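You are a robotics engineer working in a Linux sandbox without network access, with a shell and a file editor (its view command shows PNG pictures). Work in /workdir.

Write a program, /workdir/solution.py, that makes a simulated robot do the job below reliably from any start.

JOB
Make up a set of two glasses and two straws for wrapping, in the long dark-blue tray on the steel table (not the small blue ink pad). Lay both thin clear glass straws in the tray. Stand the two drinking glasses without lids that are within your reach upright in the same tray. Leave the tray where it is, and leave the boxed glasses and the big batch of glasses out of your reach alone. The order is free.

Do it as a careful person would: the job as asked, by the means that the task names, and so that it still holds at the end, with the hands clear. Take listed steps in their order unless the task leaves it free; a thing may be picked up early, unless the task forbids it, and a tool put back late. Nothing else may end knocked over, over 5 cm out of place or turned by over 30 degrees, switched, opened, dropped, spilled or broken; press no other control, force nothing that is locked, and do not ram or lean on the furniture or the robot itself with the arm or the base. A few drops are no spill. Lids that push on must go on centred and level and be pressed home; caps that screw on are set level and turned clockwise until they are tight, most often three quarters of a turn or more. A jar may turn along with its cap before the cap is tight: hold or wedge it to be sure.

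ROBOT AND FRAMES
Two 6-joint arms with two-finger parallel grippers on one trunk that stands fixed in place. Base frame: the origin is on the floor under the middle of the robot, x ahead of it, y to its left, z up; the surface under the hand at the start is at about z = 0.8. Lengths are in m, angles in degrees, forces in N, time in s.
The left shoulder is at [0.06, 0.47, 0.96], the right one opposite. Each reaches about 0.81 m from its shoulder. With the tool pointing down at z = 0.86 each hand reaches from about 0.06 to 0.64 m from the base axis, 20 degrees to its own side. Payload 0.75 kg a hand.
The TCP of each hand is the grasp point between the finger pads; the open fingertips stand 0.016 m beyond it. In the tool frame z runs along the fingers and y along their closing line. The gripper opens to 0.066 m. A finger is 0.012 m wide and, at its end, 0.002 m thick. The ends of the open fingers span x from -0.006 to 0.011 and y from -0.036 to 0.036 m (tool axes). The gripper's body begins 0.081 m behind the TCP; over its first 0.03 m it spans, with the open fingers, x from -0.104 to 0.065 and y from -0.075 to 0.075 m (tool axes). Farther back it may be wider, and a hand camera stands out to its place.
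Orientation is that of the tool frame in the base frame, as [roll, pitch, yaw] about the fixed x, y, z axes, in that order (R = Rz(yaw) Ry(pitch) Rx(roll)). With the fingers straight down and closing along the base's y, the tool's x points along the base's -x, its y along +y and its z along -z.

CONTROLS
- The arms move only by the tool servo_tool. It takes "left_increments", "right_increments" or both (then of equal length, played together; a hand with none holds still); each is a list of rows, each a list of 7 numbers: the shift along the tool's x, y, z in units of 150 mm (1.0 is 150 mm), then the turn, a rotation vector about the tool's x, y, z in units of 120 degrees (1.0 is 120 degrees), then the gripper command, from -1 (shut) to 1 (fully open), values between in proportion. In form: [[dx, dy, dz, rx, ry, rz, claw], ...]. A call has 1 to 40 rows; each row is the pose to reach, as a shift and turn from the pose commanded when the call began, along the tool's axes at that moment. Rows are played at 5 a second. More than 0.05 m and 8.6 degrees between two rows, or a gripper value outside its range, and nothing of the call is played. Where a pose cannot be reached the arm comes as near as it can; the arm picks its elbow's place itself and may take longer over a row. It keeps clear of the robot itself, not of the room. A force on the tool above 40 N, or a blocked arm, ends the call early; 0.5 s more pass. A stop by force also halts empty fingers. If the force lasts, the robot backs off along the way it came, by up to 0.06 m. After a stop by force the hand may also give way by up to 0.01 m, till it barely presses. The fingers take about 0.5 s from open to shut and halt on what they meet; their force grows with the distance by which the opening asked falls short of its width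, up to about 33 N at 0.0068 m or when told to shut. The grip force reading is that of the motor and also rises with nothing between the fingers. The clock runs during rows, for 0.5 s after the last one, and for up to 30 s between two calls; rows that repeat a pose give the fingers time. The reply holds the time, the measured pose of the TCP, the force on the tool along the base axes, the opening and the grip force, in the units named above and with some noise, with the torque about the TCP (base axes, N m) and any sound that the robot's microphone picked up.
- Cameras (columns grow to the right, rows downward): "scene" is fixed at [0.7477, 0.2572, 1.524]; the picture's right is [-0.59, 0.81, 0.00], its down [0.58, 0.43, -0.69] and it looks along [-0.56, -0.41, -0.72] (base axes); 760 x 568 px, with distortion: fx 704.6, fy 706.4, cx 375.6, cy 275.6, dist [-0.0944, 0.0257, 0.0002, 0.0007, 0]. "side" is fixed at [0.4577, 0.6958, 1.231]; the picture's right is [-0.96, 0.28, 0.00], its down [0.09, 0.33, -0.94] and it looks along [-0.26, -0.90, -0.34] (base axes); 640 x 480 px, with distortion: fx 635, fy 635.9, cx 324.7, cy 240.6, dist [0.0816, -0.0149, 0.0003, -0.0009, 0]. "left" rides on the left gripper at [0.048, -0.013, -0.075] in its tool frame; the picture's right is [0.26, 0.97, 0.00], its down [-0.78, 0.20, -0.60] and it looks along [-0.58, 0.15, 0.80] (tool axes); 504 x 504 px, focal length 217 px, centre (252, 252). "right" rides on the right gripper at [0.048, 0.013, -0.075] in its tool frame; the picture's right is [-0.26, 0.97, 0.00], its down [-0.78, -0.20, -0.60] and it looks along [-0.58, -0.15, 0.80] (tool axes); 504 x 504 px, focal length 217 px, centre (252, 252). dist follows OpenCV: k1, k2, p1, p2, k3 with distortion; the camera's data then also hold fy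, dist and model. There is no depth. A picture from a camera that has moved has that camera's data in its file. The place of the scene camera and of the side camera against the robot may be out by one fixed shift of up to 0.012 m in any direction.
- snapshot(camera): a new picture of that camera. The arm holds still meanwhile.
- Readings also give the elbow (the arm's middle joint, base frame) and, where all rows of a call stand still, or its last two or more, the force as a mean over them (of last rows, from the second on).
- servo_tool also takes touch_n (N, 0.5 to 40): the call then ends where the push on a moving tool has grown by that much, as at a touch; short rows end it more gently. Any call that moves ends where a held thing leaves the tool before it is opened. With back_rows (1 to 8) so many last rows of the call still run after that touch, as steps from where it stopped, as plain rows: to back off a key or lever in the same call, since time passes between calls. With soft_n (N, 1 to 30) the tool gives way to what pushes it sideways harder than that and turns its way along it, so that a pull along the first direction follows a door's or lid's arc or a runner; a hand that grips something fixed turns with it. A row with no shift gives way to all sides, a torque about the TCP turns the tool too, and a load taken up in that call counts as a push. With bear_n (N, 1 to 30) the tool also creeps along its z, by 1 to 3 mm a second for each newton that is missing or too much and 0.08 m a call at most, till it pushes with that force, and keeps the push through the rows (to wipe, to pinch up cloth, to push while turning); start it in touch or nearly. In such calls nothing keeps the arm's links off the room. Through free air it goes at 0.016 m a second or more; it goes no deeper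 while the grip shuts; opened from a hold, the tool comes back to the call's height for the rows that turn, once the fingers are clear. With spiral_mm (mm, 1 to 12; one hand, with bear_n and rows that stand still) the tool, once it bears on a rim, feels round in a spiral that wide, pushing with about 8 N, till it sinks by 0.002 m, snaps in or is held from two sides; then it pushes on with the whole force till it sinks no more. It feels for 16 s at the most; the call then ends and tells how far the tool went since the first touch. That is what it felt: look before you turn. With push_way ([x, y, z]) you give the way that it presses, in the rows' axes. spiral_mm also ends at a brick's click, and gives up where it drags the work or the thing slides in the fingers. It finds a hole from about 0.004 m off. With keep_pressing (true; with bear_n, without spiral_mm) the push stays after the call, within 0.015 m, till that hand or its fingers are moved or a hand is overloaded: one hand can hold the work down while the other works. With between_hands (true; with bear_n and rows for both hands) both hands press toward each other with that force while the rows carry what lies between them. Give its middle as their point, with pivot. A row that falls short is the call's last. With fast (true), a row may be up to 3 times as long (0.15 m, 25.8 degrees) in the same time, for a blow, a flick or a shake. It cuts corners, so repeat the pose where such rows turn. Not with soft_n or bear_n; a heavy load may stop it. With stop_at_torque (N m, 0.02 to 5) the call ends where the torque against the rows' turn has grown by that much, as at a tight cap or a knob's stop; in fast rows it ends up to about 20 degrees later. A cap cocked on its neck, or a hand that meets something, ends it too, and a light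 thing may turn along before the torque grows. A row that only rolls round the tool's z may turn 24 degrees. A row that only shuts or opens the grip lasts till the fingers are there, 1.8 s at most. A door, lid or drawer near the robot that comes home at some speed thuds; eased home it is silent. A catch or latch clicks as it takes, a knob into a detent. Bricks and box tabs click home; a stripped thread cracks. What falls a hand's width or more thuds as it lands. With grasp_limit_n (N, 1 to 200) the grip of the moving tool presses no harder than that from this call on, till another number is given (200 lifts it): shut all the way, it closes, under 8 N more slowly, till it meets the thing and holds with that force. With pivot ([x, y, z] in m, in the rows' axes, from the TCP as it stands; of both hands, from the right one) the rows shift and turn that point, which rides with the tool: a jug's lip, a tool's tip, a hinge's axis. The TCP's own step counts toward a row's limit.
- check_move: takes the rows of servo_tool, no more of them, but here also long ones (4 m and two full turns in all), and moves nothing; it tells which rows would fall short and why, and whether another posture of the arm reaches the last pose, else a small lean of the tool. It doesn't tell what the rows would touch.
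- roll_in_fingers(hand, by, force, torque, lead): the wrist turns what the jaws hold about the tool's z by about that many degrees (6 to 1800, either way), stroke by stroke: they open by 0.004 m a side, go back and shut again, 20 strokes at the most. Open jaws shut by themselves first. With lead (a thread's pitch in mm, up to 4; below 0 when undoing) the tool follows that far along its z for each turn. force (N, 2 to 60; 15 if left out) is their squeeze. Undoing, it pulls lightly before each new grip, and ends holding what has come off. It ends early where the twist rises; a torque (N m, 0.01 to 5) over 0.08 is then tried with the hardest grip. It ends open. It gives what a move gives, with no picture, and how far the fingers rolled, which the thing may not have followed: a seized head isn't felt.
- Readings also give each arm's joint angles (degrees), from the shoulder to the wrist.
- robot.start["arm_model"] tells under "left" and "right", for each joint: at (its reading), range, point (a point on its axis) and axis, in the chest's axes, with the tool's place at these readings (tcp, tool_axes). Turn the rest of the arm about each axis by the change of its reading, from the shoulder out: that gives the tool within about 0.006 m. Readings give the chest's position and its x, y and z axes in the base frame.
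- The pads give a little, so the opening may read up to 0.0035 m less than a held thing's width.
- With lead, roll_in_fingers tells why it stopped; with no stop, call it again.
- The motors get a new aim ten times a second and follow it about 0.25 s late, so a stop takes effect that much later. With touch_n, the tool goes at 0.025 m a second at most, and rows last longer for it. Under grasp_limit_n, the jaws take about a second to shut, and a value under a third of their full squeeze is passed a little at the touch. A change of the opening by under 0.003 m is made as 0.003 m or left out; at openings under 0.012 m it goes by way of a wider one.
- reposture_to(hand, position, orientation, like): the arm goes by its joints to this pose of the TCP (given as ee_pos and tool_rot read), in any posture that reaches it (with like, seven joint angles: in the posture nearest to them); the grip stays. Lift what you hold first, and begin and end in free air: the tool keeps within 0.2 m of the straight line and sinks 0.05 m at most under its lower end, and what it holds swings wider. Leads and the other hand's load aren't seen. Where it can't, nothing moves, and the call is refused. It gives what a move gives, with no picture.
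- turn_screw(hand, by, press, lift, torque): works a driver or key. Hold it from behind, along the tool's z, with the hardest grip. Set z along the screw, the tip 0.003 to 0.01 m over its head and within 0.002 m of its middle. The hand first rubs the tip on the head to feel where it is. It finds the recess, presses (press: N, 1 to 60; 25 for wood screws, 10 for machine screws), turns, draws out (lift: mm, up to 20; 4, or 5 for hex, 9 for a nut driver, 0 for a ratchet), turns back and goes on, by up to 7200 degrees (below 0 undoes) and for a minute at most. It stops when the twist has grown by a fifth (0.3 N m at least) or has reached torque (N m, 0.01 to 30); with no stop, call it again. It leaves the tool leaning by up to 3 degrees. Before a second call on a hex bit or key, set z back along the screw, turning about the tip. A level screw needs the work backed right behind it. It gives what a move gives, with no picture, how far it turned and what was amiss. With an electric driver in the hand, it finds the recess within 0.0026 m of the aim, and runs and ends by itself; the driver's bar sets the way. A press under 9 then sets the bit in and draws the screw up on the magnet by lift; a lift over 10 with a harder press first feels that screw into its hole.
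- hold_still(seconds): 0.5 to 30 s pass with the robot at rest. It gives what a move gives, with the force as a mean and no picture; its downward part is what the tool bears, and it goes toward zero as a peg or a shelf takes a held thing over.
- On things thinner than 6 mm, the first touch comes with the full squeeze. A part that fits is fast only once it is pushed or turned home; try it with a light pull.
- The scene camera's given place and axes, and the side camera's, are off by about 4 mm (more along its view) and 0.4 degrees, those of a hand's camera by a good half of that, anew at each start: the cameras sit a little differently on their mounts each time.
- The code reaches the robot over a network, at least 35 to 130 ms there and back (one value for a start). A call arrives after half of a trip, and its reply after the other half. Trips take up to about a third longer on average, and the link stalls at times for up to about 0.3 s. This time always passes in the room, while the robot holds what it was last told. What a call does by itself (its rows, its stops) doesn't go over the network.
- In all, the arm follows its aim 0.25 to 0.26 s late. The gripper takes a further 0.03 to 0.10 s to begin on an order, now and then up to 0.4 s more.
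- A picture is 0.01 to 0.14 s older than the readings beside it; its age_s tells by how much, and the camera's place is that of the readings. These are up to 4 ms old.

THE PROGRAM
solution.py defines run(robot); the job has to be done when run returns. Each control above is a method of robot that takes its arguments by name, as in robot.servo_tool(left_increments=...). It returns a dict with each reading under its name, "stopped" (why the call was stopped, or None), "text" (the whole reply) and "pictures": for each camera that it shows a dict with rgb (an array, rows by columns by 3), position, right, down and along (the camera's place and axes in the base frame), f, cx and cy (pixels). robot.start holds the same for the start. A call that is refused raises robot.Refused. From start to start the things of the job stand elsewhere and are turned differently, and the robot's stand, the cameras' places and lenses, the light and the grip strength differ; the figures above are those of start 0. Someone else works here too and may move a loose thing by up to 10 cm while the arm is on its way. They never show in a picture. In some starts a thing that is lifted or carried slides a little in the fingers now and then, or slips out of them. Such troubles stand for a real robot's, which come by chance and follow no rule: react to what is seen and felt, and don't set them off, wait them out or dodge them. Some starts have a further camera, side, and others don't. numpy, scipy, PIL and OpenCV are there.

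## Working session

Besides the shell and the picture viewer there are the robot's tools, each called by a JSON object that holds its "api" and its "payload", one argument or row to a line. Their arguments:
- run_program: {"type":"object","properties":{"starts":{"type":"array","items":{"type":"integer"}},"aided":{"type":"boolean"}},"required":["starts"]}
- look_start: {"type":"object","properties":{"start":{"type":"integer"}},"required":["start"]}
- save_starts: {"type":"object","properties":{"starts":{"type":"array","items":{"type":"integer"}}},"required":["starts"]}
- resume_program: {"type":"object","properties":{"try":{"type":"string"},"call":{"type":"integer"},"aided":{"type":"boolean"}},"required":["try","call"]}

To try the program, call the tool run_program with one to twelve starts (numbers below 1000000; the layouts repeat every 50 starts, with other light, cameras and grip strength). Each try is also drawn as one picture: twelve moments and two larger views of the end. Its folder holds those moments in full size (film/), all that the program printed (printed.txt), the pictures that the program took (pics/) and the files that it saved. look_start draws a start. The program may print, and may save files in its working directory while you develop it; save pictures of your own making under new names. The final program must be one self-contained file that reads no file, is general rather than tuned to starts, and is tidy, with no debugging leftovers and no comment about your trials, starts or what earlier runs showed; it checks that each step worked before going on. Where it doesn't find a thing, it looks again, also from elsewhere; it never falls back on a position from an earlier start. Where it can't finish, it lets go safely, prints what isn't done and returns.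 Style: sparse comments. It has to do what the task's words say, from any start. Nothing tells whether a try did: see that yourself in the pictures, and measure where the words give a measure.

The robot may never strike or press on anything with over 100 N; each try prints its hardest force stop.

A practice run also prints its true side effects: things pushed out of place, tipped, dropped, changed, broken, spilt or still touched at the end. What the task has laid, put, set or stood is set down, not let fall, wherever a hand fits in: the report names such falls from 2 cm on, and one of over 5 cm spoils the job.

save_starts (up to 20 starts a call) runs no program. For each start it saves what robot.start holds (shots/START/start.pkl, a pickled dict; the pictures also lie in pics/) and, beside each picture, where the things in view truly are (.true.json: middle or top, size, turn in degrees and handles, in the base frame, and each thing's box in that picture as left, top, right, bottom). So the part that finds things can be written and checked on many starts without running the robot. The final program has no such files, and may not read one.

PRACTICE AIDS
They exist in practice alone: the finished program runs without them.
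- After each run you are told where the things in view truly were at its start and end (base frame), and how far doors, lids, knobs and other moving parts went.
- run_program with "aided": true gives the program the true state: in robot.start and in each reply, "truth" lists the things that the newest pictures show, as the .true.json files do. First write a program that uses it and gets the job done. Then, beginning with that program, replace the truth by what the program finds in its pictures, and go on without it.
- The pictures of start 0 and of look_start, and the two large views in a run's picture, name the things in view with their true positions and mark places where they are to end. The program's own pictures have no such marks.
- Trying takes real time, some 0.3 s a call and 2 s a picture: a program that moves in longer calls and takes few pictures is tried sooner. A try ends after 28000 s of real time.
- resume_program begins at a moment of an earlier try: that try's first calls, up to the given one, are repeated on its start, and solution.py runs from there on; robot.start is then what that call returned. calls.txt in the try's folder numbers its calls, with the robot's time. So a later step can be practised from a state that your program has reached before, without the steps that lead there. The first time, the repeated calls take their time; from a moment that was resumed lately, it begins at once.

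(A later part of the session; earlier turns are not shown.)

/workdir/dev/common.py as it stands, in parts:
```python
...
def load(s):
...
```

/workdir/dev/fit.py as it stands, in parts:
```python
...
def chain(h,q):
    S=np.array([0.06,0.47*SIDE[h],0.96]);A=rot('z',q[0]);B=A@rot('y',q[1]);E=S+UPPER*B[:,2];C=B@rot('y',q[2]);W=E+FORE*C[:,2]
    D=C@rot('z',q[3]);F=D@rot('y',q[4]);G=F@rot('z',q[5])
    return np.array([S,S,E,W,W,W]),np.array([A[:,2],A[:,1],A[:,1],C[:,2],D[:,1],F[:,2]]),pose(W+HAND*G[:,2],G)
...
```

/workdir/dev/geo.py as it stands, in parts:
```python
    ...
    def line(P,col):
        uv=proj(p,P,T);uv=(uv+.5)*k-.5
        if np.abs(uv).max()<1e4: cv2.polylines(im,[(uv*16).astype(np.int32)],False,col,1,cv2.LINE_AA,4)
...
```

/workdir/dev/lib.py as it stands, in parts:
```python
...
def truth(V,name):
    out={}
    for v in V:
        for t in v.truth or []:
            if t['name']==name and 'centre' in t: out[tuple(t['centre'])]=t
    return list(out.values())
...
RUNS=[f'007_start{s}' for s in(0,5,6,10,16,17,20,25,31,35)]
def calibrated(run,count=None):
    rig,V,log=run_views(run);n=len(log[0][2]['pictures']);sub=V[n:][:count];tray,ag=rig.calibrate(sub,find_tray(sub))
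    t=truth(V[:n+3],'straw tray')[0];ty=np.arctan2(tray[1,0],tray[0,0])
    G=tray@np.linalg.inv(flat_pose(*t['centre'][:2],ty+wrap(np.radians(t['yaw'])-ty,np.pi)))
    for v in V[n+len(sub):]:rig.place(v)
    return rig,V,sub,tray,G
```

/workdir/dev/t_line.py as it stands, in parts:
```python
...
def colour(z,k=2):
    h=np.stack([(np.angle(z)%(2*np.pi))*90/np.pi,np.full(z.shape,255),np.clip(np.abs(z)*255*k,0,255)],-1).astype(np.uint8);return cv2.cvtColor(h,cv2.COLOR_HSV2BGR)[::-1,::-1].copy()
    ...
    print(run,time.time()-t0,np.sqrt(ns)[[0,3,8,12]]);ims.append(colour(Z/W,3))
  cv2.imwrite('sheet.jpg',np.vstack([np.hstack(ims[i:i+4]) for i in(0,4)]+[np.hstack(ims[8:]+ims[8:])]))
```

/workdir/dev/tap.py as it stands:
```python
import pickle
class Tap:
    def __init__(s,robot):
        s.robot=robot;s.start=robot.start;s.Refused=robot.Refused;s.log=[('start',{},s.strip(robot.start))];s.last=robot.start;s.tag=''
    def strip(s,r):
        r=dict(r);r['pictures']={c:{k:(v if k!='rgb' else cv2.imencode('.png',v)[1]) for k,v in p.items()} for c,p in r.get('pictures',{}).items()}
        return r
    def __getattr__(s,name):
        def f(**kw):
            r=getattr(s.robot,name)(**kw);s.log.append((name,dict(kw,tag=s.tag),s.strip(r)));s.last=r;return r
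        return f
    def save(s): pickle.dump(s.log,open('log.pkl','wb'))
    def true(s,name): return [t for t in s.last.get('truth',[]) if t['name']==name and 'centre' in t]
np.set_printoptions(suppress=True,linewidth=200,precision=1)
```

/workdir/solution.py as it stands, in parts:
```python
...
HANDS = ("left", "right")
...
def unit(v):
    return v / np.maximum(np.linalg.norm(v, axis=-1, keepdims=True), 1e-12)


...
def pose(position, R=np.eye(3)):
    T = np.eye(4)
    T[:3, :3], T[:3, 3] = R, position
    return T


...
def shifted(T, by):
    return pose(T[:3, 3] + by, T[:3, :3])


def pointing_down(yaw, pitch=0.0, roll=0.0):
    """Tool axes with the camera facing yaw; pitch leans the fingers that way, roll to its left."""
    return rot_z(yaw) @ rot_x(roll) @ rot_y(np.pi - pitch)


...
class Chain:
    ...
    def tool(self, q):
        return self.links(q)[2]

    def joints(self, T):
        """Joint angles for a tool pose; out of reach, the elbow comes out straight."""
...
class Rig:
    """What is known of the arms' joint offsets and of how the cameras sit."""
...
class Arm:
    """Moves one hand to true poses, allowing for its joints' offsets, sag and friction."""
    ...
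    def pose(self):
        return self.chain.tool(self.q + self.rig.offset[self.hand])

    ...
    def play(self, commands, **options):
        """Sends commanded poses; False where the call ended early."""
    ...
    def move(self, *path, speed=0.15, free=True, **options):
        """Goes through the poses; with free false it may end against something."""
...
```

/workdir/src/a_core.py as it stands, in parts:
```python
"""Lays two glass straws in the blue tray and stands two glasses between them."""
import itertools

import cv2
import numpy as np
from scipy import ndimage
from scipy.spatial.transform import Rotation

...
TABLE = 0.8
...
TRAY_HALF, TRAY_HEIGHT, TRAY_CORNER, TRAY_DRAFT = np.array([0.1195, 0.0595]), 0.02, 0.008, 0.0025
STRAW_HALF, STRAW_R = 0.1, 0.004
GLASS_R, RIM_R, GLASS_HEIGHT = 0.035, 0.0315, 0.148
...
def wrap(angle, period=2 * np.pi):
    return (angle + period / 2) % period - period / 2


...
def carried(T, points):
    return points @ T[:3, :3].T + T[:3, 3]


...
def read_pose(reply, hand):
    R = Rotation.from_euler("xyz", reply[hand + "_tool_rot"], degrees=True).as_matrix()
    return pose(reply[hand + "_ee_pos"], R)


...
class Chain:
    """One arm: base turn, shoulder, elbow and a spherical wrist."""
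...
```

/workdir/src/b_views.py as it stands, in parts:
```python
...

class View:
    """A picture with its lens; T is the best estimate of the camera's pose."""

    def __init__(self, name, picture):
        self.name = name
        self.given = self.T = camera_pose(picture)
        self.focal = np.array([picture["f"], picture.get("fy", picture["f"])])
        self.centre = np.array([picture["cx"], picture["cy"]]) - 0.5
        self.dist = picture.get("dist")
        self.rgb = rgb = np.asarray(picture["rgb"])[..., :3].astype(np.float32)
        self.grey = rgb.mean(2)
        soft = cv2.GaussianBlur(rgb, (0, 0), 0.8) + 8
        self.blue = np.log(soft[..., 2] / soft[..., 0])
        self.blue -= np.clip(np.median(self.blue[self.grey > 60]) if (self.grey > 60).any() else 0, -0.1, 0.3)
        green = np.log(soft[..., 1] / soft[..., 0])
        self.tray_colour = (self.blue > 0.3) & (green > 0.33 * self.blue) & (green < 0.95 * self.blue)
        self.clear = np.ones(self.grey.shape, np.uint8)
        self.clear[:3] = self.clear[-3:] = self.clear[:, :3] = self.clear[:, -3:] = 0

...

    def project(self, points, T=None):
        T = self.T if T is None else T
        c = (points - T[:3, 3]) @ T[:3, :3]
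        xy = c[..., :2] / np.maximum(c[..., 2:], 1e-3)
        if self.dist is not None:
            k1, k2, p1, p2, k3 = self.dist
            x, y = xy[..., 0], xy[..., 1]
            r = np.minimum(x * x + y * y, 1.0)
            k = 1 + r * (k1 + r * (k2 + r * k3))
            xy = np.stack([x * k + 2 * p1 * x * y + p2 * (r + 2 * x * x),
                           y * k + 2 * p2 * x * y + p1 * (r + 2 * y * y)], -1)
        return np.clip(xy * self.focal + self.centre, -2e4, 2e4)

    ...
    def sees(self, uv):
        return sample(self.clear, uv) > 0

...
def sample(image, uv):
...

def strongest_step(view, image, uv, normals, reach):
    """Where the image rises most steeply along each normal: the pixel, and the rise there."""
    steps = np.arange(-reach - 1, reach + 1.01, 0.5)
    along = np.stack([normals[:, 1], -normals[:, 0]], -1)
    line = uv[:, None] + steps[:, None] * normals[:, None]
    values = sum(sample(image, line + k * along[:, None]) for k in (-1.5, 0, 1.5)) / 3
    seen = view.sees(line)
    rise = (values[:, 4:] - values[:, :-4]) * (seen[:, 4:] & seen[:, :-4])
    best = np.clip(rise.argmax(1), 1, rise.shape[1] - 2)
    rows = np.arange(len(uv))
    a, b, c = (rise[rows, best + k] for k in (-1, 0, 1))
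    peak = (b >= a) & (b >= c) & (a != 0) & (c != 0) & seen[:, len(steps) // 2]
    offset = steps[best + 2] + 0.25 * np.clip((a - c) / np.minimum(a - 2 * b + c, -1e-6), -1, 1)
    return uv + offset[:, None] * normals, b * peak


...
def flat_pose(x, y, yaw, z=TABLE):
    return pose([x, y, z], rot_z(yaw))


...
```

```bash
cd /workdir/dev; cat > exp6.py <<'E'
def run(robot):
    R=Tap(robot);D=np.radians;rng=np.random.default_rng(0)
    try:
        rig=Rig(R.start);arms={h:Arm(R,rig,h) for h in HANDS}
        park={h:pose([.24,.42*a.side,1.1],pointing_down(D(-35*a.side))) for h,a in arms.items()}
        for h,a in arms.items():
            a.commanded=a.chain.tool(a.q-D([0,.65,0,0,0,0]));a.bias[:]=0
            T=a.pose;T[2,3]=max(T[2,3],1.03);a.move(T,park[h],speed=.2,free=False)
        a=arms['left'];n=0
        while n<45:
            if n%3==0:T=pose([rng.uniform(.24,.46),rng.uniform(-.05,.25),rng.uniform(1.0,1.04)],pointing_down(D(rng.uniform(-100,0)),D(rng.uniform(-5,25)),D(rng.uniform(-15,15))));sp=rng.choice([.08,.2])
            else:T=shifted(a.pose,unit(rng.normal(size=3))*(.02,.004)[n%3-1]);sp=.05
            if not D(15)<a.chain.joints(T)[2]:continue
            n+=1;R.tag=f'm {sp}';a.move(T,speed=sp,free=False);R.tag='h';R.log[-1][1]['goal']=a.chain.joints(T)
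            for _ in range(3):a.play([a.commanded])
    finally:R.save()
E
cat ../src/[a-y]_*.py tap.py exp6.py > ../solution.py
```

```text
(no output)
```

{"api": "run_program", "payload": {
  "starts": [6,10],
  "aided": true
}}

```text
start 6: the program ran to its end; ended at 210 s after 182 calls; force stops 0; side effects: none; picture: runs/008_start6/film.png
truly, at the start (base frame, m): glass straw middle [0.239, 0.163, 0.804], turned -79.0 degrees; straw tray top [0.49, 0.127, 0.803], turned -80.0 degrees; glass straw middle [0.316, 0.102, 0.804], turned -105.0 degrees; drinking glass middle [0.35, 0.256, 0.874], turned -78.0 degrees; drinking glass middle [0.294, -0.062, 0.874], turned -8.0 degrees; ink pad middle [0.39, 0.38, 0.808], turned -90.0 degrees; sponge middle [0.33, -0.23, 0.816]; spray bottle trigger middle [0.487, -0.285, 1.025], turned to -0.0 degrees (shut 0.0, open 20.0); kitchen scale tare button middle [0.514, 0.355, 0.819], slid to -0.0 (shut 0.0, open 0.002); straw tray middle [0.49, 0.127, 0.811], turned -80.0 degrees; spray bottle middle [0.5, -0.25, 0.935], turned 70.0 degrees; rubber stamp middle [0.4, 0.51, 0.837], turned -85.0 degrees; kitchen scale middle [0.6, 0.41, 0.809], turned -90.0 degrees; long sample box flap middle [0.712, -0.125, 0.998], turned to 150.1 degrees (shut 0.0, open 190.0)
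truly, at the end (base frame, m): glass straw middle [0.239, 0.163, 0.804], turned -79.0 degrees; straw tray top [0.49, 0.127, 0.803], turned -80.0 degrees; glass straw middle [0.316, 0.102, 0.804], turned -105.0 degrees; drinking glass middle [0.35, 0.256, 0.874], turned -78.0 degrees; drinking glass middle [0.294, -0.062, 0.874], turned -8.0 degrees; straw tray middle [0.49, 0.127, 0.811], turned -80.0 degrees; kitchen scale tare button middle [0.514, 0.355, 0.819], slid to -0.0 (shut 0.0, open 0.002); ink pad middle [0.39, 0.38, 0.808], turned -90.0 degrees; spray bottle trigger middle [0.487, -0.285, 1.025], turned to -0.0 degrees (shut 0.0, open 20.0); kitchen scale middle [0.6, 0.41, 0.809], turned -90.0 degrees; rubber stamp middle [0.4, 0.51, 0.837], turned -85.0 degrees; sponge middle [0.33, -0.23, 0.816]; spray bottle middle [0.5, -0.25, 0.935], turned 70.0 degrees; black plastic lid middle [0.599, 0.562, 0.882], turned 54.0 degrees; black plastic lid middle [0.599, 0.562, 0.849], turned -133.0 degrees; black plastic lid middle [0.598, 0.562, 0.816], turned -92.0 degrees
truly, parts that move: spray bottle trigger turns from 0 (shut) to 20 (open) degrees: -0 at the start, -0 to -0 on the way, -0 at the end; kitchen scale tare button slides from 0 (shut) to 2 (open) mm: -0 at the start, -0 to -0 on the way, -0 at the end; long sample box flap turns from 0 (shut) to 190 (open) degrees: 150.1 at the start, 150.1 to 150.1 on the way, 150.1 at the end; short sample box flap turns from 0 (shut) to 190 (open) degrees: 112 at the start, 112 to 112 on the way, 112 at the end

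start 10: the program ran to its end; ended at 207 s after 182 calls; force stops 0; side effects: none; picture: runs/008_start10/film.png
truly, at the start (base frame, m): glass straw middle [0.242, -0.044, 0.804], turned -71.0 degrees; straw tray top [0.465, 0.071, 0.803], turned 6.0 degrees; glass straw middle [0.313, -0.045, 0.804], turned 85.0 degrees; drinking glass middle [0.378, 0.219, 0.874], turned 3.0 degrees; drinking glass middle [0.443, -0.162, 0.874], turned -173.0 degrees; straw tray middle [0.465, 0.071, 0.811], turned 6.0 degrees; ink pad middle [0.39, 0.33, 0.808], turned -90.0 degrees; sponge middle [0.33, -0.28, 0.816]; spray bottle trigger middle [0.487, -0.335, 1.025], turned to -0.0 degrees (shut 0.0, open 20.0); kitchen scale tare button middle [0.514, 0.305, 0.819], slid to -0.0 (shut 0.0, open 0.002); spray bottle middle [0.5, -0.3, 0.935], turned 70.0 degrees; rubber stamp middle [0.4, 0.46, 0.837], turned -85.0 degrees; kitchen scale middle [0.6, 0.36, 0.809], turned -90.0 degrees
truly, at the end (base frame, m): glass straw middle [0.242, -0.044, 0.804], turned -71.0 degrees; straw tray top [0.465, 0.071, 0.803], turned 6.0 degrees; glass straw middle [0.313, -0.045, 0.804], turned 85.0 degrees; drinking glass middle [0.378, 0.219, 0.874], turned 3.0 degrees; drinking glass middle [0.443, -0.162, 0.874], turned -173.0 degrees; ink pad middle [0.39, 0.33, 0.808], turned -90.0 degrees; kitchen scale tare button middle [0.514, 0.305, 0.819], slid to -0.0 (shut 0.0, open 0.002); spray bottle trigger middle [0.487, -0.335, 1.025], turned to -0.0 degrees (shut 0.0, open 20.0); straw tray middle [0.465, 0.071, 0.811], turned 6.0 degrees; rubber stamp middle [0.4, 0.46, 0.837], turned -85.0 degrees; kitchen scale middle [0.6, 0.36, 0.809], turned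 -90.0 degrees; sponge middle [0.33, -0.28, 0.816]; spray bottle middle [0.5, -0.3, 0.935], turned 70.0 degrees; black plastic lid middle [0.598, 0.512, 0.882], turned 54.0 degrees; black plastic lid middle [0.599, 0.512, 0.849], turned -133.0 degrees; black plastic lid middle [0.598, 0.512, 0.816], turned -92.0 degrees
truly, parts that move: spray bottle trigger turns from 0 (shut) to 20 (open) degrees: -0 at the start, -0 to -0 on the way, -0 at the end; kitchen scale tare button slides from 0 (shut) to 2 (open) mm: -0 at the start, -0 to -0 on the way, -0 at the end; long sample box flap turns from 0 (shut) to 190 (open) degrees: 150.1 at the start, 150.1 to 150.1 on the way, 150.1 at the end; short sample box flap turns from 0 (shut) to 190 (open) degrees: 112 at the start, 112 to 112 on the way, 112 at the end
```

```bash
cd /workdir/dev; cat > lag5.py <<'E'
from lib import *
for run in('008_start6','008_start10'):
    log=pickle.load(open(f'/workdir/runs/{run}/log.pkl','rb'));C=Chain(log[0][2],'left');rows={}
    for i,(n,kw,r) in enumerate(log):
        if 'goal' in kw:
            g=kw['goal'];q=[C.joints(read_pose(log[i+k][2],'left')) for k in range(4)];P=[(C.tool(x)-C.tool(g))[:3,3]*1000 for x in q];q0=C.joints(read_pose(log[i-1][2],'left'))
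            k=len(rows.setdefault('all',[]))%3;rows['all'].append(0)
            rows.setdefault(k,[]).append(np.r_[P[0],P[3],P[1]-P[0],P[2]-P[1],np.degrees(g-q[3])])
            if run=='008_start6' and len(rows['all'])<19:print(kw['tag'],'step',np.degrees(g-q0).round(1),'err',np.degrees(g-q[0]),'->',np.degrees(g-q[3]),'bend',round(np.degrees(g[2])))
    for k in range(3):print(k,np.mean(rows[k],0),'\n ',np.std(rows[k],0))
E
python3 lag5.py
```

```text
m 0.2 step [-36.   55.4 -39.4  -6.4 -37.7  31.7] err [-0.03  0.19 -0.48 -0.26 -0.04  0.33] -> [-0.01  0.13 -0.3  -0.22 -0.02  0.27] bend 62
m 0.05 step [ 0.4  3.1 -2.2 -0.2 -0.9  0.6] err [-0.03 -0.11 -0.18 -0.19  0.09 -0.13] -> [-0.01 -0.19  0.04 -0.27  0.04 -0.06] bend 60
m 0.05 step [-0.1 -0.   0.8 -0.  -0.8 -0. ] err [-0.15 -0.03  0.33  0.13 -0.25 -0.15] -> [-0.13 -0.06  0.22  0.12 -0.25 -0.16] bend 61
m 0.2 step [ -9.1 -33.2  38.   11.    4.8 -99.9] err [ 0.05 -0.32  0.22 -0.21  0.23  0.11] -> [ 0.12 -0.22  0.02 -0.3   0.24  0.23] bend 99
m 0.05 step [ 1.7  0.8 -4.  -0.5  3.   2.1] err [ 0.28 -0.22 -0.22 -0.27  0.06  0.31] -> [ 0.25 -0.23 -0.05 -0.21 -0.02  0.35] bend 95
m 0.05 step [-0.2 -0.5 -0.1  0.   0.6 -0.2] err [-0.23 -0.37  0.04  0.13  0.01 -0.22] -> [-0.14 -0.34  0.23  0.11 -0.09 -0.15] bend 95
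m 0.2 step [14.2 -4.6  2.   4.8  1.5 32.4] err [ 0.12  0.05  0.03 -0.03  0.06  0.13] -> [ 0.15  0.09 -0.07 -0.16  0.07  0.32] bend 96
m 0.05 step [ 1.8 -3.2  1.7 -0.5  1.1  2.1] err [ 0.05 -0.11  0.27  0.07 -0.23 -0.2 ] -> [ 0.04 -0.06  0.17  0.07 -0.29 -0.12] bend 98
m 0.05 step [-0.2  0.7 -0.6  0.1 -0.1 -0.3] err [-0.14 -0.02 -0.52  0.13  0.37 -0.02] -> [-0.11 -0.07 -0.32  0.13  0.32 -0.1 ] bend 97
m 0.08 step [ -0.2  53.  -70.7 -18.3  20.7  35.5] err [-0.02 -0.24  0.4  -0.37 -0.52  0.14] -> [-0.   -0.25  0.49 -0.33 -0.5   0.16] bend 27
m 0.05 step [ 1.9  1.6 -4.7 -0.4  3.4  1.3] err [-0.02 -0.42  0.5  -0.09 -0.25  0.09] -> [-0.05 -0.59  0.89 -0.08 -0.47  0.11] bend 22
m 0.05 step [-0.2  1.8 -3.4  0.   1.5 -0.5] err [-0.16  0.34 -0.81 -0.04  0.36 -0.13] -> [-0.15  0.37 -0.8  -0.    0.42 -0.12] bend 18
m 0.2 step [-21.5 -35.9  63.7   3.8 -38.4 -30.7] err [ 0.02 -0.36 -0.13 -0.26  0.23 -0.04] -> [ 0.04 -0.29 -0.24 -0.27  0.28 -0.02] bend 82
m 0.05 step [-1.2  1.  -4.5  0.6  3.4 -1.7] err [-0.01 -0.08 -0.33 -0.   -0.1   0.03] -> [ 0.04 -0.11 -0.19 -0.04 -0.1   0.09] bend 78
m 0.05 step [-0.3 -0.5  1.1  0.1 -0.5 -0.3] err [ 0.01  0.02 -0.51  0.02  0.3   0.09] -> [ 0.03  0.09 -0.62  0.01  0.35  0.1 ] bend 79
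m 0.08 step [ 18.3 -25.5  28.    4.3  -2.1  54.3] err [ 0.14  0.08 -0.02 -0.16  0.14  0.22] -> [ 0.09  0.16 -0.17 -0.14  0.21  0.17] bend 108
m 0.05 step [ 0.6  1.4 -4.6 -0.2  3.1  0.6] err [ 0.36  0.13 -0.44 -0.2  -0.18  0.34] -> [ 0.35  0.14 -0.32 -0.2  -0.17  0.35] bend 103
m 0.05 step [-0.7 -0.2 -0.2  0.2  0.4 -0.8] err [ 0.03  0.16 -0.03  0.16 -0.34  0.14] -> [ 0.02  0.23  0.05  0.19 -0.35  0.05] bend 103
0 [-0.08  0.34 -1.16 -0.11  0.33 -1.1  -0.01 -0.02  0.04 -0.01  0.    0.03  0.02 -0.14  0.06 -0.1  -0.13  0.12] 
  [0.66 1.19 1.13 0.53 0.85 1.13 0.11 0.2  0.14 0.12 0.14 0.11 0.12 0.23 0.4  0.2  0.36 0.24]
1 [-0.1   0.35 -1.99 -0.13  0.28 -1.87  0.01 -0.01  0.03 -0.03 -0.04  0.04  0.04 -0.18 -0.05 -0.07 -0.06  0.01] 
  [0.99 0.84 1.25 0.87 0.63 1.23 0.14 0.16 0.2  0.13 0.13 0.19 0.14 0.21 0.31 0.17 0.21 0.24]
2 [ 0.14  0.31 -1.54  0.1   0.23 -1.42 -0.01 -0.06  0.05 -0.02  0.01  0.02 -0.02 -0.13 -0.05 -0.01 -0.   -0.01] 
  [0.82 0.62 1.51 0.76 0.57 1.41 0.09 0.18 0.23 0.16 0.13 0.24 0.08 0.28 0.45 0.12 0.28 0.09]
0 [-0.45  0.39 -0.52 -0.51  0.44 -0.44 -0.03  0.05  0.06 -0.03 -0.01  0.01  0.03  0.05 -0.13 -0.02 -0.01 -0.07] 
  [0.99 0.89 1.4  0.9  0.82 1.54 0.14 0.18 0.19 0.15 0.14 0.09 0.15 0.25 0.38 0.22 0.27 0.22]
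1 [-0.33  0.18 -0.73 -0.29  0.14 -0.61  0.05 -0.01  0.02 -0.   -0.01  0.06  0.06 -0.07  0.03 -0.06 -0.09  0.06] 
  [0.76 0.81 1.81 0.6  0.73 1.76 0.16 0.14 0.18 0.1  0.13 0.15 0.13 0.24 0.41 0.15 0.29 0.23]
2 [-0.15  0.3  -0.82 -0.27  0.26 -0.64 -0.05 -0.03  0.1  -0.03 -0.01  0.07  0.04 -0.03 -0.02 -0.04 -0.02  0.06] 
  [0.97 0.76 1.59 0.92 0.73 1.6  0.1  0.12 0.29 0.1  0.12 0.21 0.14 0.22 0.47 0.13 0.3  0.16]
```

```bash
cd /workdir/src; python3 - <<'E'
s=open('a_core.py').read()
s=s.replace("import itertools\n","import itertools\nfrom functools import cached_property\n").replace("from scipy import ndimage\n","")
open('a_core.py','w').write(s)
s=open('b_views.py').read()
s=s.replace('''class View:
''','''def smooth(image, sigma):
    return cv2.GaussianBlur(image, (0, 0), sigma)


def gradient(image):
    return (cv2.Sobel(image, -1, 1, 0) + 1j * cv2.Sobel(image, -1, 0, 1)) / 8


def ridge_filter(angle, length=4.5):
    y, x = np.mgrid[-11:12, -11:12]
    along, across = x * np.cos(angle) + y * np.sin(angle), y * np.cos(angle) - x * np.sin(angle)
    window = np.exp(-0.5 * (along / length) ** 2 - 0.5 * across ** 2)
    kernel = window * (np.average(across ** 2, weights=window) - across ** 2)
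    return (kernel / np.linalg.norm(kernel)).astype(np.float32)


def channels(z):
    return np.stack([z.real, z.imag], -1).astype(np.float32)


class View:
''')
s=s.replace("soft = cv2.GaussianBlur(rgb, (0, 0), 0.8) + 8","soft = smooth(rgb, 0.8) + 8")
s=s.replace('''    def project(self, points, T=None):''','''    def noise(self, energy):
        plain = (self.clear > 0) & (self.grey > 35) & (self.grey < 225)
        return float(np.median(energy[plain])) + 0.05 if plain.any() else 1.0

    @cached_property
    def lines(self):
        """Fine lines, as vectors at twice their normals' angles; steps and grain count little."""
        detail = self.grey - cv2.medianBlur(self.grey.astype(np.uint8), 7)
        angles = np.arange(12) * np.pi / 12
        power = np.stack([cv2.filter2D(detail, -1, ridge_filter(a)) ** 2 for a in angles], -1)
        steps = smooth(np.abs(gradient(smooth(self.grey, 2) - smooth(self.grey, 5))) ** 2, 2)
        total = smooth(power.sum(-1), 1.2) + 1.5 * self.noise(power.sum(-1)) + 150 * steps
        return smooth(power @ channels(-np.exp(2j * angles)), 1.2) / total[..., None]

    @cached_property
    def edges(self):
        """Edges of any contrast, in the same form."""
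        slope = gradient(smooth(self.grey, 0.7))
        energy = np.abs(slope) ** 2
        scale = (smooth(energy, 2.5) + 4 * self.noise(energy)) * np.sqrt(1 + energy / smooth(energy + 1e-3, 2.5))
        return channels(slope * slope / scale) * self.clear[..., None]

    def project(self, points, T=None):''')
s=s.replace('''def strongest_step(''','''def sample_complex(image, uv):
    return sample(image, uv) @ np.array([1, 1j], np.complex64)


def strongest_step(''')
open('b_views.py','w').write(s)
E
cat > d_find.py <<'E'
# ---------------------------------------------------------------- straws and glasses

def best_fit(score, candidates, rounds=6):
    """The best of the candidate rows, improved by ever closer trials around the leaders."""
    random = np.random.default_rng(0)
    for _ in range(rounds):
        values = np.concatenate([score(candidates[k:k + 3000]) for k in range(0, len(candidates), 3000)])
        leaders = candidates[np.argsort(-values)[:24]]
        steps = random.normal(size=(400, len(leaders))) @ (leaders - leaders.mean(0)) / len(leaders) ** 0.5
        candidates = np.r_[leaders, leaders[random.integers(6, size=400)] + steps * random.uniform(0, 1, (400, 1))]
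    return leaders[0], values.max()


def lattice(*axes):
    return np.stack(np.meshgrid(*axes, indexing="ij"), -1).reshape(-1, len(axes))


def around(centre, reach, count):
    return centre + np.random.default_rng(0).uniform(-1, 1, (count, len(reach))) * reach


class Chart:
    """What several views show of a level patch, on a grid in the patch's frame."""

    def __init__(self, views, frame, half, step=0.0015):
        self.frame, self.half, self.step = frame, np.array(half), step
        self.xy = np.stack(np.meshgrid(*[np.arange(-h, h, step) for h in half]), -1)
        points = carried(frame, np.dstack([self.xy, np.zeros(self.xy.shape[:2])]))
        lines, weight, tint, grey, looks = 0, 0, 0, 0, 1e-3
        for view in views:
            uv = view.project(points)
            found, bright = sample_complex(view.lines, uv), sample(view.grey, uv)
            normal = np.stack([np.cos(np.angle(found) / 2), np.sin(np.angle(found) / 2)], -1)
            down, right = (np.sum(np.gradient(uv, axis=k) * normal, -1) * (0.001 / step) for k in (0, 1))
            sharp = view.sees(uv) * (bright < 240) * np.minimum(np.hypot(right, down), 1)
            lines = lines - sharp * np.abs(found) * np.exp(2j * np.arctan2(down, right))
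            weight, tint = weight + sharp, tint + sharp * sample(view.blue, uv)
            grey, looks = grey + view.sees(uv) * bright, looks + view.sees(uv)
        self.grey = grey / looks
        self.tint = smooth((tint / (weight + 1e-3)).astype(np.float32), 1.5)
        self.known = (weight / (weight + 0.3)).astype(np.float32)
        self.lines = channels(lines / (weight + 0.3))

    def ignore(self, mask):
        self.known[mask] = self.lines[mask] = 0

    def ignore_stains(self):
        wide = cv2.dilate((np.abs(self.tint) > 0.08).astype(np.uint8), np.ones((5, 5), np.uint8))
        self.ignore(wide > 0)

    def inside(self, frame, half):
        local = carried(np.linalg.inv(frame) @ self.frame, np.dstack([self.xy, np.zeros(self.xy.shape[:2])]))
        return (np.abs(local[..., :2]) < half).all(-1)

    def evidence(self, spots, directions):
        """How strongly lines run in these directions at these spots (both complex), and how well that is known."""
        uv = (channels(spots) + self.half) / self.step
        return (sample_complex(self.lines, uv) * np.conj(directions) ** 2).real, sample(self.known, uv)

    def straw_profile(self, rows, along, across):
        direction = np.exp(1j * rows[:, 2, None, None])
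        spots = (rows[:, 0] + 1j * rows[:, 1])[:, None, None] + direction * (along[:, None] + 1j * np.array(across))
        return self.evidence(spots, direction)

    def straw(self, candidates):
        """The likeliest straw (x, y, angle): its pose, the strength of its lines and the share of it in sight."""
        along = np.arange(-0.1225, 0.125, 0.005)
        on = np.abs(along) < STRAW_HALF

        def excess(rows):
            lines, known = self.straw_profile(rows, along, (-0.003, 0, 0.003, -0.011, 0.011))
            return lines[..., :3].mean(-1) - np.maximum(lines[..., 3:], 0).mean(-1), known[..., 1]

        def score(rows):
            lines, known = excess(rows)
            gain = np.minimum(lines, 0.5) - 0.12 * known
            return gain[:, on].sum(1) - np.maximum(gain[:, ~on], 0).sum(1)

        if len(candidates) > 3000:
            quick = np.concatenate([self.straw_profile(part, along[on][1::3], (0,))[0].sum((1, 2))
                                    for part in np.array_split(candidates, 20)])
            candidates = candidates[np.argsort(-quick)[:3000]]
        row, _ = best_fit(score, candidates)
        lines, known = (v[0, on] for v in excess(row[None]))
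        return self.frame @ flat_pose(*row, 0), lines.sum() / (known.sum() + 3), known.mean()

    def ring(self, candidates, radius):
        """The likeliest ring (x, y): its middle and the strength of its lines."""
        spokes = np.exp(2j * np.pi * np.arange(36) / 36)

        def score(rows):
            lines, known = self.evidence((rows @ [1, 1j])[:, None] + radius * spokes, 1j * spokes)
            return lines.sum(1) / (known.sum(1) + 6)

        row, strength = best_fit(score, candidates, 3)
        return carried(self.frame, np.r_[row, 0]), strength


WORK_MIDDLE, WORK_HALF = (0.41, 0.04), (0.26, 0.36)


def work_chart(views, z):
    return Chart(views, flat_pose(*WORK_MIDDLE, 0, z), WORK_HALF)


def table_front(chart):
    rise = np.median(chart.grey[:, 6:] - chart.grey[:, :-6], 0)[:110]
    return chart.frame[0, 3] + chart.xy[0, rise.argmax() + 3, 0]


def find_straws(chart, tray, count):
    """Poses of the likeliest straws that lie on the table, with their strengths."""
    chart.ignore_stains()
    chart.ignore(chart.inside(tray, TRAY_HALF + 0.004))
    chart.ignore(chart.frame[0, 3] + chart.xy[..., 0] < table_front(chart) + 0.005)
    candidates = lattice(*[np.arange(-h + 0.04, h - 0.04, 0.005) for h in chart.half], np.radians(np.arange(0, 180, 4)))
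    found = []
    for _ in range(count):
        straw, strength, share = chart.straw(candidates)
        found.append((straw, strength * min(1, share / 0.5)))
        chart.ignore(chart.inside(straw, (STRAW_HALF + 0.005, 0.009)))
    return found


def find_glasses(chart, count):
    """Middles of the likeliest rims, with their strengths."""
    candidates = lattice(*[np.arange(-h + 0.03, h - 0.03, 0.003) for h in chart.half])
    found = []
    for _ in range(count):
        found.append(chart.ring(candidates, RIM_R))
        away = np.linalg.norm(candidates + chart.frame[:2, 3] - found[-1][0][:2], axis=1)
        candidates = candidates[away > 1.8 * GLASS_R]
    return found


E
cd ../dev; cat > t_find.py <<'E'
from lib import *
import time
for run in sys.argv[1:] or RUNS:
    rig,V,sub,tray,G=calibrated(run);t0=time.time();Gi=np.linalg.inv(G);o=''
    ch=work_chart(sub,TABLE+STRAW_R);front=table_front(ch)
    for T,s in find_straws(ch,tray,3):
        T=Gi@T;t=min(truth(V,'glass straw'),key=lambda t:np.linalg.norm(T[:3,3]-t['centre']));E=np.linalg.inv(flat_pose(*t['centre'][:2],np.radians(t['yaw'])))@T
        o+=f" {s:.2f} ({E[0,3]*1000:4.0f} {E[1,3]*1000:4.1f} {np.degrees(wrap(np.arctan2(E[1,0],E[0,0]),np.pi)):4.1f})"
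    o+=' |'
    for p,s in find_glasses(work_chart(sub,TABLE+GLASS_HEIGHT-.001),3):
        p=carried(Gi,p);t=min(truth(V,'drinking glass'),key=lambda t:np.linalg.norm(p-t['centre']));o+=f" {s:.2f} {((p-t['centre'])[:2]*1000).round(1)}"
    print(run[4:],round(front,3),o,round(time.time()-t0,1))
E
python3 t_find.py
```

```text
start0 0.206  0.45 (   6  0.5  0.7) 0.30 (   8 -0.1  2.7) 0.26 (  40 277.0 -87.3) | 0.49 [ 0.9 -1.3] 0.39 [ 0.4 -1.3] 0.43 [3.  0.4] 5.5
start5 0.209  0.47 (  -2  0.4 -0.0) 0.41 (  -7  2.2 -0.4) 0.22 (-225 69.0 86.4) | 0.46 [1.4 0.7] 0.44 [-0.  1.] 0.42 [1.6 1.9] 5.4
start6 0.213  0.41 (  -5  0.7 -1.8) 0.39 (   1  0.5 -0.1) 0.20 (-125 106.6 -11.0) | 0.48 [-1.5  2.8] 0.42 [0.6 0.8] 0.13 [297.  159.6] 5.6
start10 0.204  0.39 (  -5  1.2 -0.0) 0.41 (   8 -0.6 -0.9) 0.21 ( 434 -112.1  2.1) | 0.47 [-0.7 -2.2] 0.45 [2.7 0.8] 0.30 [1.8 3.3] 5.5
start16 0.209  0.50 (   2  1.2  0.6) 0.49 (  17  0.9 -0.2) 0.26 (-312 153.0 -2.2) | 0.52 [0.4 1.7] 0.50 [ 0.2 -2.2] 0.11 [232.7 166.9] 5.7
start17 0.257  0.44 (   9 -0.3 -0.1) 0.38 (  23  0.8  0.2) 0.28 (-251 153.4 -0.6) | 0.42 [ 1.6 -0.5] 0.40 [-1.6  2.5] 0.27 [-3.3 -3. ] 5.6
start20 0.257  0.49 (   4 -2.3 -1.5) 0.45 (  -7  1.6  0.0) 0.14 ( 371 -58.0 14.6) | 0.48 [0.5 0.9] 0.41 [2.2 0.3] 0.39 [-1.7  4.1] 5.6
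start25 0.252  0.38 (   4 -0.3 -0.8) 0.30 (  -0 -0.4  0.8) 0.19 ( 183 46.0 -16.7) | 0.42 [-0.9 -0.1] 0.40 [2.3 4.8] 0.20 [-2.6 -4.1] 5.4
start31 0.254  0.37 ( -10  0.2  0.7) 0.37 (  11 -1.1 -0.1) 0.10 ( 201 -166.0 -44.4) | 0.43 [-0.4 -0.6] 0.40 [1.6 2.1] 0.13 [-263.7  154.4] 5.5
start35 0.251  0.47 (   9  0.1  0.2) 0.44 (  27 -0.2  0.7) 0.32 (-350 152.0 -1.8) | 0.49 [ 3.8 -0.5] 0.49 [-1.1 -2.3] 0.14 [  4.7 -15. ] 5.3
```

```bash
cd /workdir/dev; cat > t_find2.py <<'E'
from lib import *
from t_line import colour
ims=[]
for run in [RUNS[i] for i in(0,1,4,5,9,3)]:
    rig,V,sub,tray,G=calibrated(run);ch=work_chart(sub,TABLE+STRAW_R);g=np.repeat(ch.grey.astype(np.uint8)[...,None],3,2).copy();L=ch.lines.copy()
    for T,s in find_straws(ch,tray,3):
        p=((carried(T,np.array([[.1,0,0],[-.1,0,0]]))[:,:2]-WORK_MIDDLE+WORK_HALF)/.0015).astype(int);cv2.line(g,tuple(p[0]),tuple(p[1]),(0,0,255),1)
    g[...,0][ch.known==0]//=2
    ims+=[g.transpose(1,0,2)[::-1,::-1],colour((L@[1,1j]).T,2.5)]
cv2.imwrite('sheet.jpg',np.vstack([np.hstack(ims[i:i+4]) for i in(0,4,8)]))
E
python3 t_find2.py
```

```text
(no output)
```

View /workdir/dev/sheet.jpg

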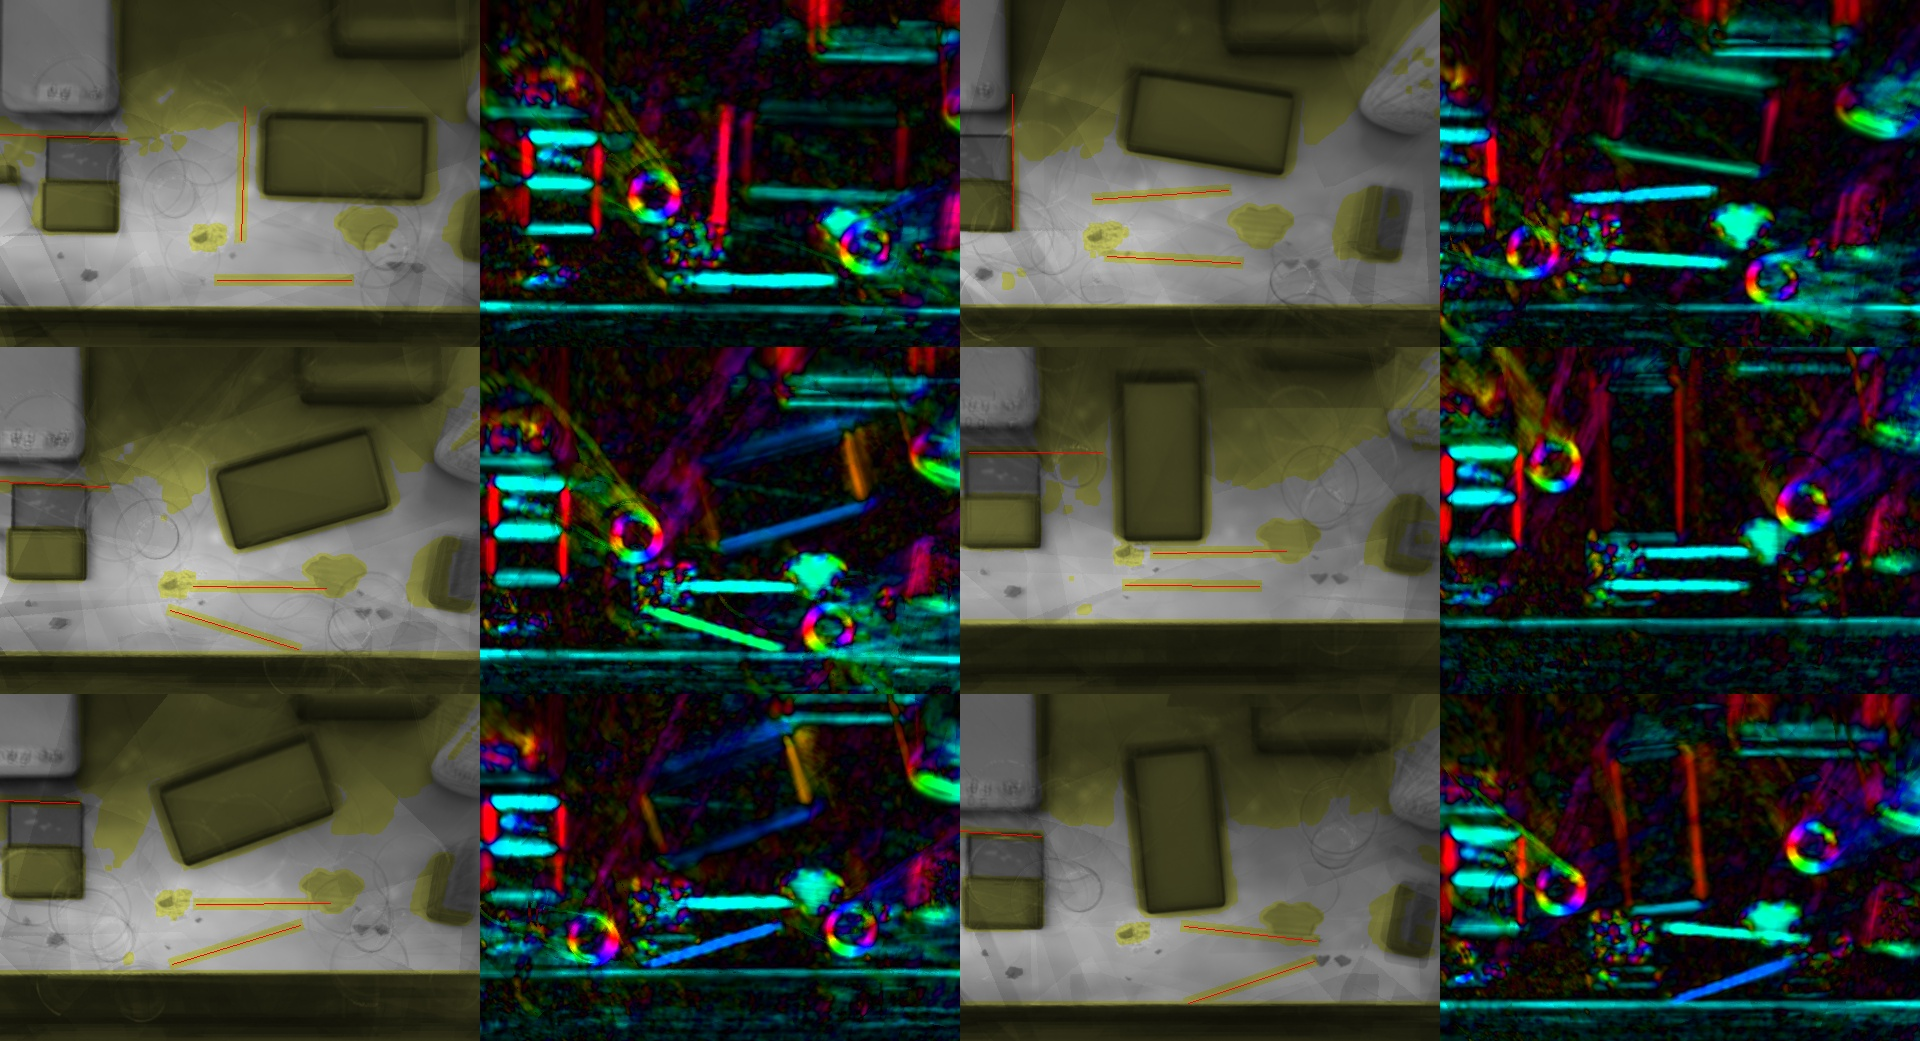

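```bash
cd /workdir/dev; python3 - <<'E'
p='/workdir/src/d_find.py';s=open(p).read()
a=s.index("    def ignore_stains");b=s.index("    def inside")
s=s[:a]+'''    @cached_property
    def busy(self):
        """Where stains, crumbs and opaque things change the brightness or the colour."""
        shade = np.abs(gradient(smooth(np.log(self.grey + 10), 1.2)))
        busy = (shade > 0.045) | (np.abs(gradient(self.tint)) > 0.007)
        return cv2.morphologyEx(busy.astype(np.uint8), cv2.MORPH_CLOSE, np.ones((9, 9), np.uint8)) > 0

'''+s[b:]
s=s.replace("chart.ignore_stains()","chart.ignore(smooth(chart.busy.astype(np.float32), 1.5) > 0.15)")
s=s.replace('''        away = np.linalg.norm(candidates + chart.frame[:2, 3] - found[-1][0][:2], axis=1)
        candidates = candidates[away > 1.8 * GLASS_R]
''','''        chart.ignore(np.linalg.norm(chart.xy + chart.frame[:2, 3] - found[-1][0][:2], axis=-1) < GLASS_R + 0.004)
''')
open(p,'w').write(s)
E
python3 t_find.py; python3 t_find2.py
```

```text
start0 0.206  0.45 (   6  0.5  0.7) 0.32 (  11  0.2  2.9) 0.00 (   9 -6.5  0.7) | 0.49 [ 0.9 -1.3] 0.39 [ 0.4 -1.3] 0.11 [7.1 5.3] 5.6
start5 0.209  0.47 (   1  0.2  0.1) 0.41 (  -7  2.2 -0.4) 0.13 ( 291 112.2 -23.6) | 0.46 [1.4 0.7] 0.44 [-0.  1.] 0.17 [334.4 141.7] 5.3
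start6 0.213  0.44 (  -3  0.8 -2.3) 0.39 (  -0  0.6 -0.1) 0.16 ( 357 251.0 -0.5) | 0.48 [-1.5  2.8] 0.42 [0.6 0.8] 0.10 [ 5.8 -8.6] 5.3
start10 0.204  0.40 (  -5  1.2  0.1) 0.43 (   8 -0.9 -0.6) 0.12 (-188 -209.4 -13.7) | 0.47 [-0.7 -2.2] 0.45 [2.7 0.8] 0.13 [-5.8  0.9] 5.4
start16 0.209  0.51 (   4  0.9  1.0) 0.51 (  -8  0.7 -0.0) 0.12 ( 346 167.7 -25.0) | 0.52 [0.4 1.7] 0.50 [ 0.2 -2.2] 0.12 [245.4 211.6] 5.7
start17 0.257  0.44 (   9 -0.3 -0.1) 0.41 ( -10  0.2  0.6) 0.10 (-120 176.4 52.5) | 0.42 [ 1.6 -0.5] 0.40 [-1.6  2.5] 0.10 [10.5  1. ] 5.4
start20 0.257  0.49 (   8 -2.7 -1.3) 0.46 (  -8  1.7  0.2) 0.18 ( 135 59.4 45.1) | 0.48 [0.5 0.9] 0.41 [2.2 0.3] 0.11 [-7.7 -2.9] 5.5
start25 0.252  0.38 (   3 -0.2 -0.8) 0.33 ( -37 -1.3 -0.5) 0.15 (-351 -102.3 -33.5) | 0.42 [-0.9 -0.1] 0.40 [2.3 4.8] 0.11 [8.3 0.5] 5.5
start31 0.254  0.37 (  -9  0.4  0.3) 0.38 (  10 -1.2 -0.1) 0.09 (-295 -147.9 -7.9) | 0.43 [-0.4 -0.6] 0.40 [1.6 2.1] 0.12 [-4.6 -8. ] 5.5
start35 0.251  0.43 (   7 -0.4  0.9) 0.46 (  -7 -0.4  1.7) 0.14 ( 236 -111.0 -35.7) | 0.49 [ 3.8 -0.5] 0.49 [-1.1 -2.3] 0.13 [ 6.4 -6.7] 5.8
```

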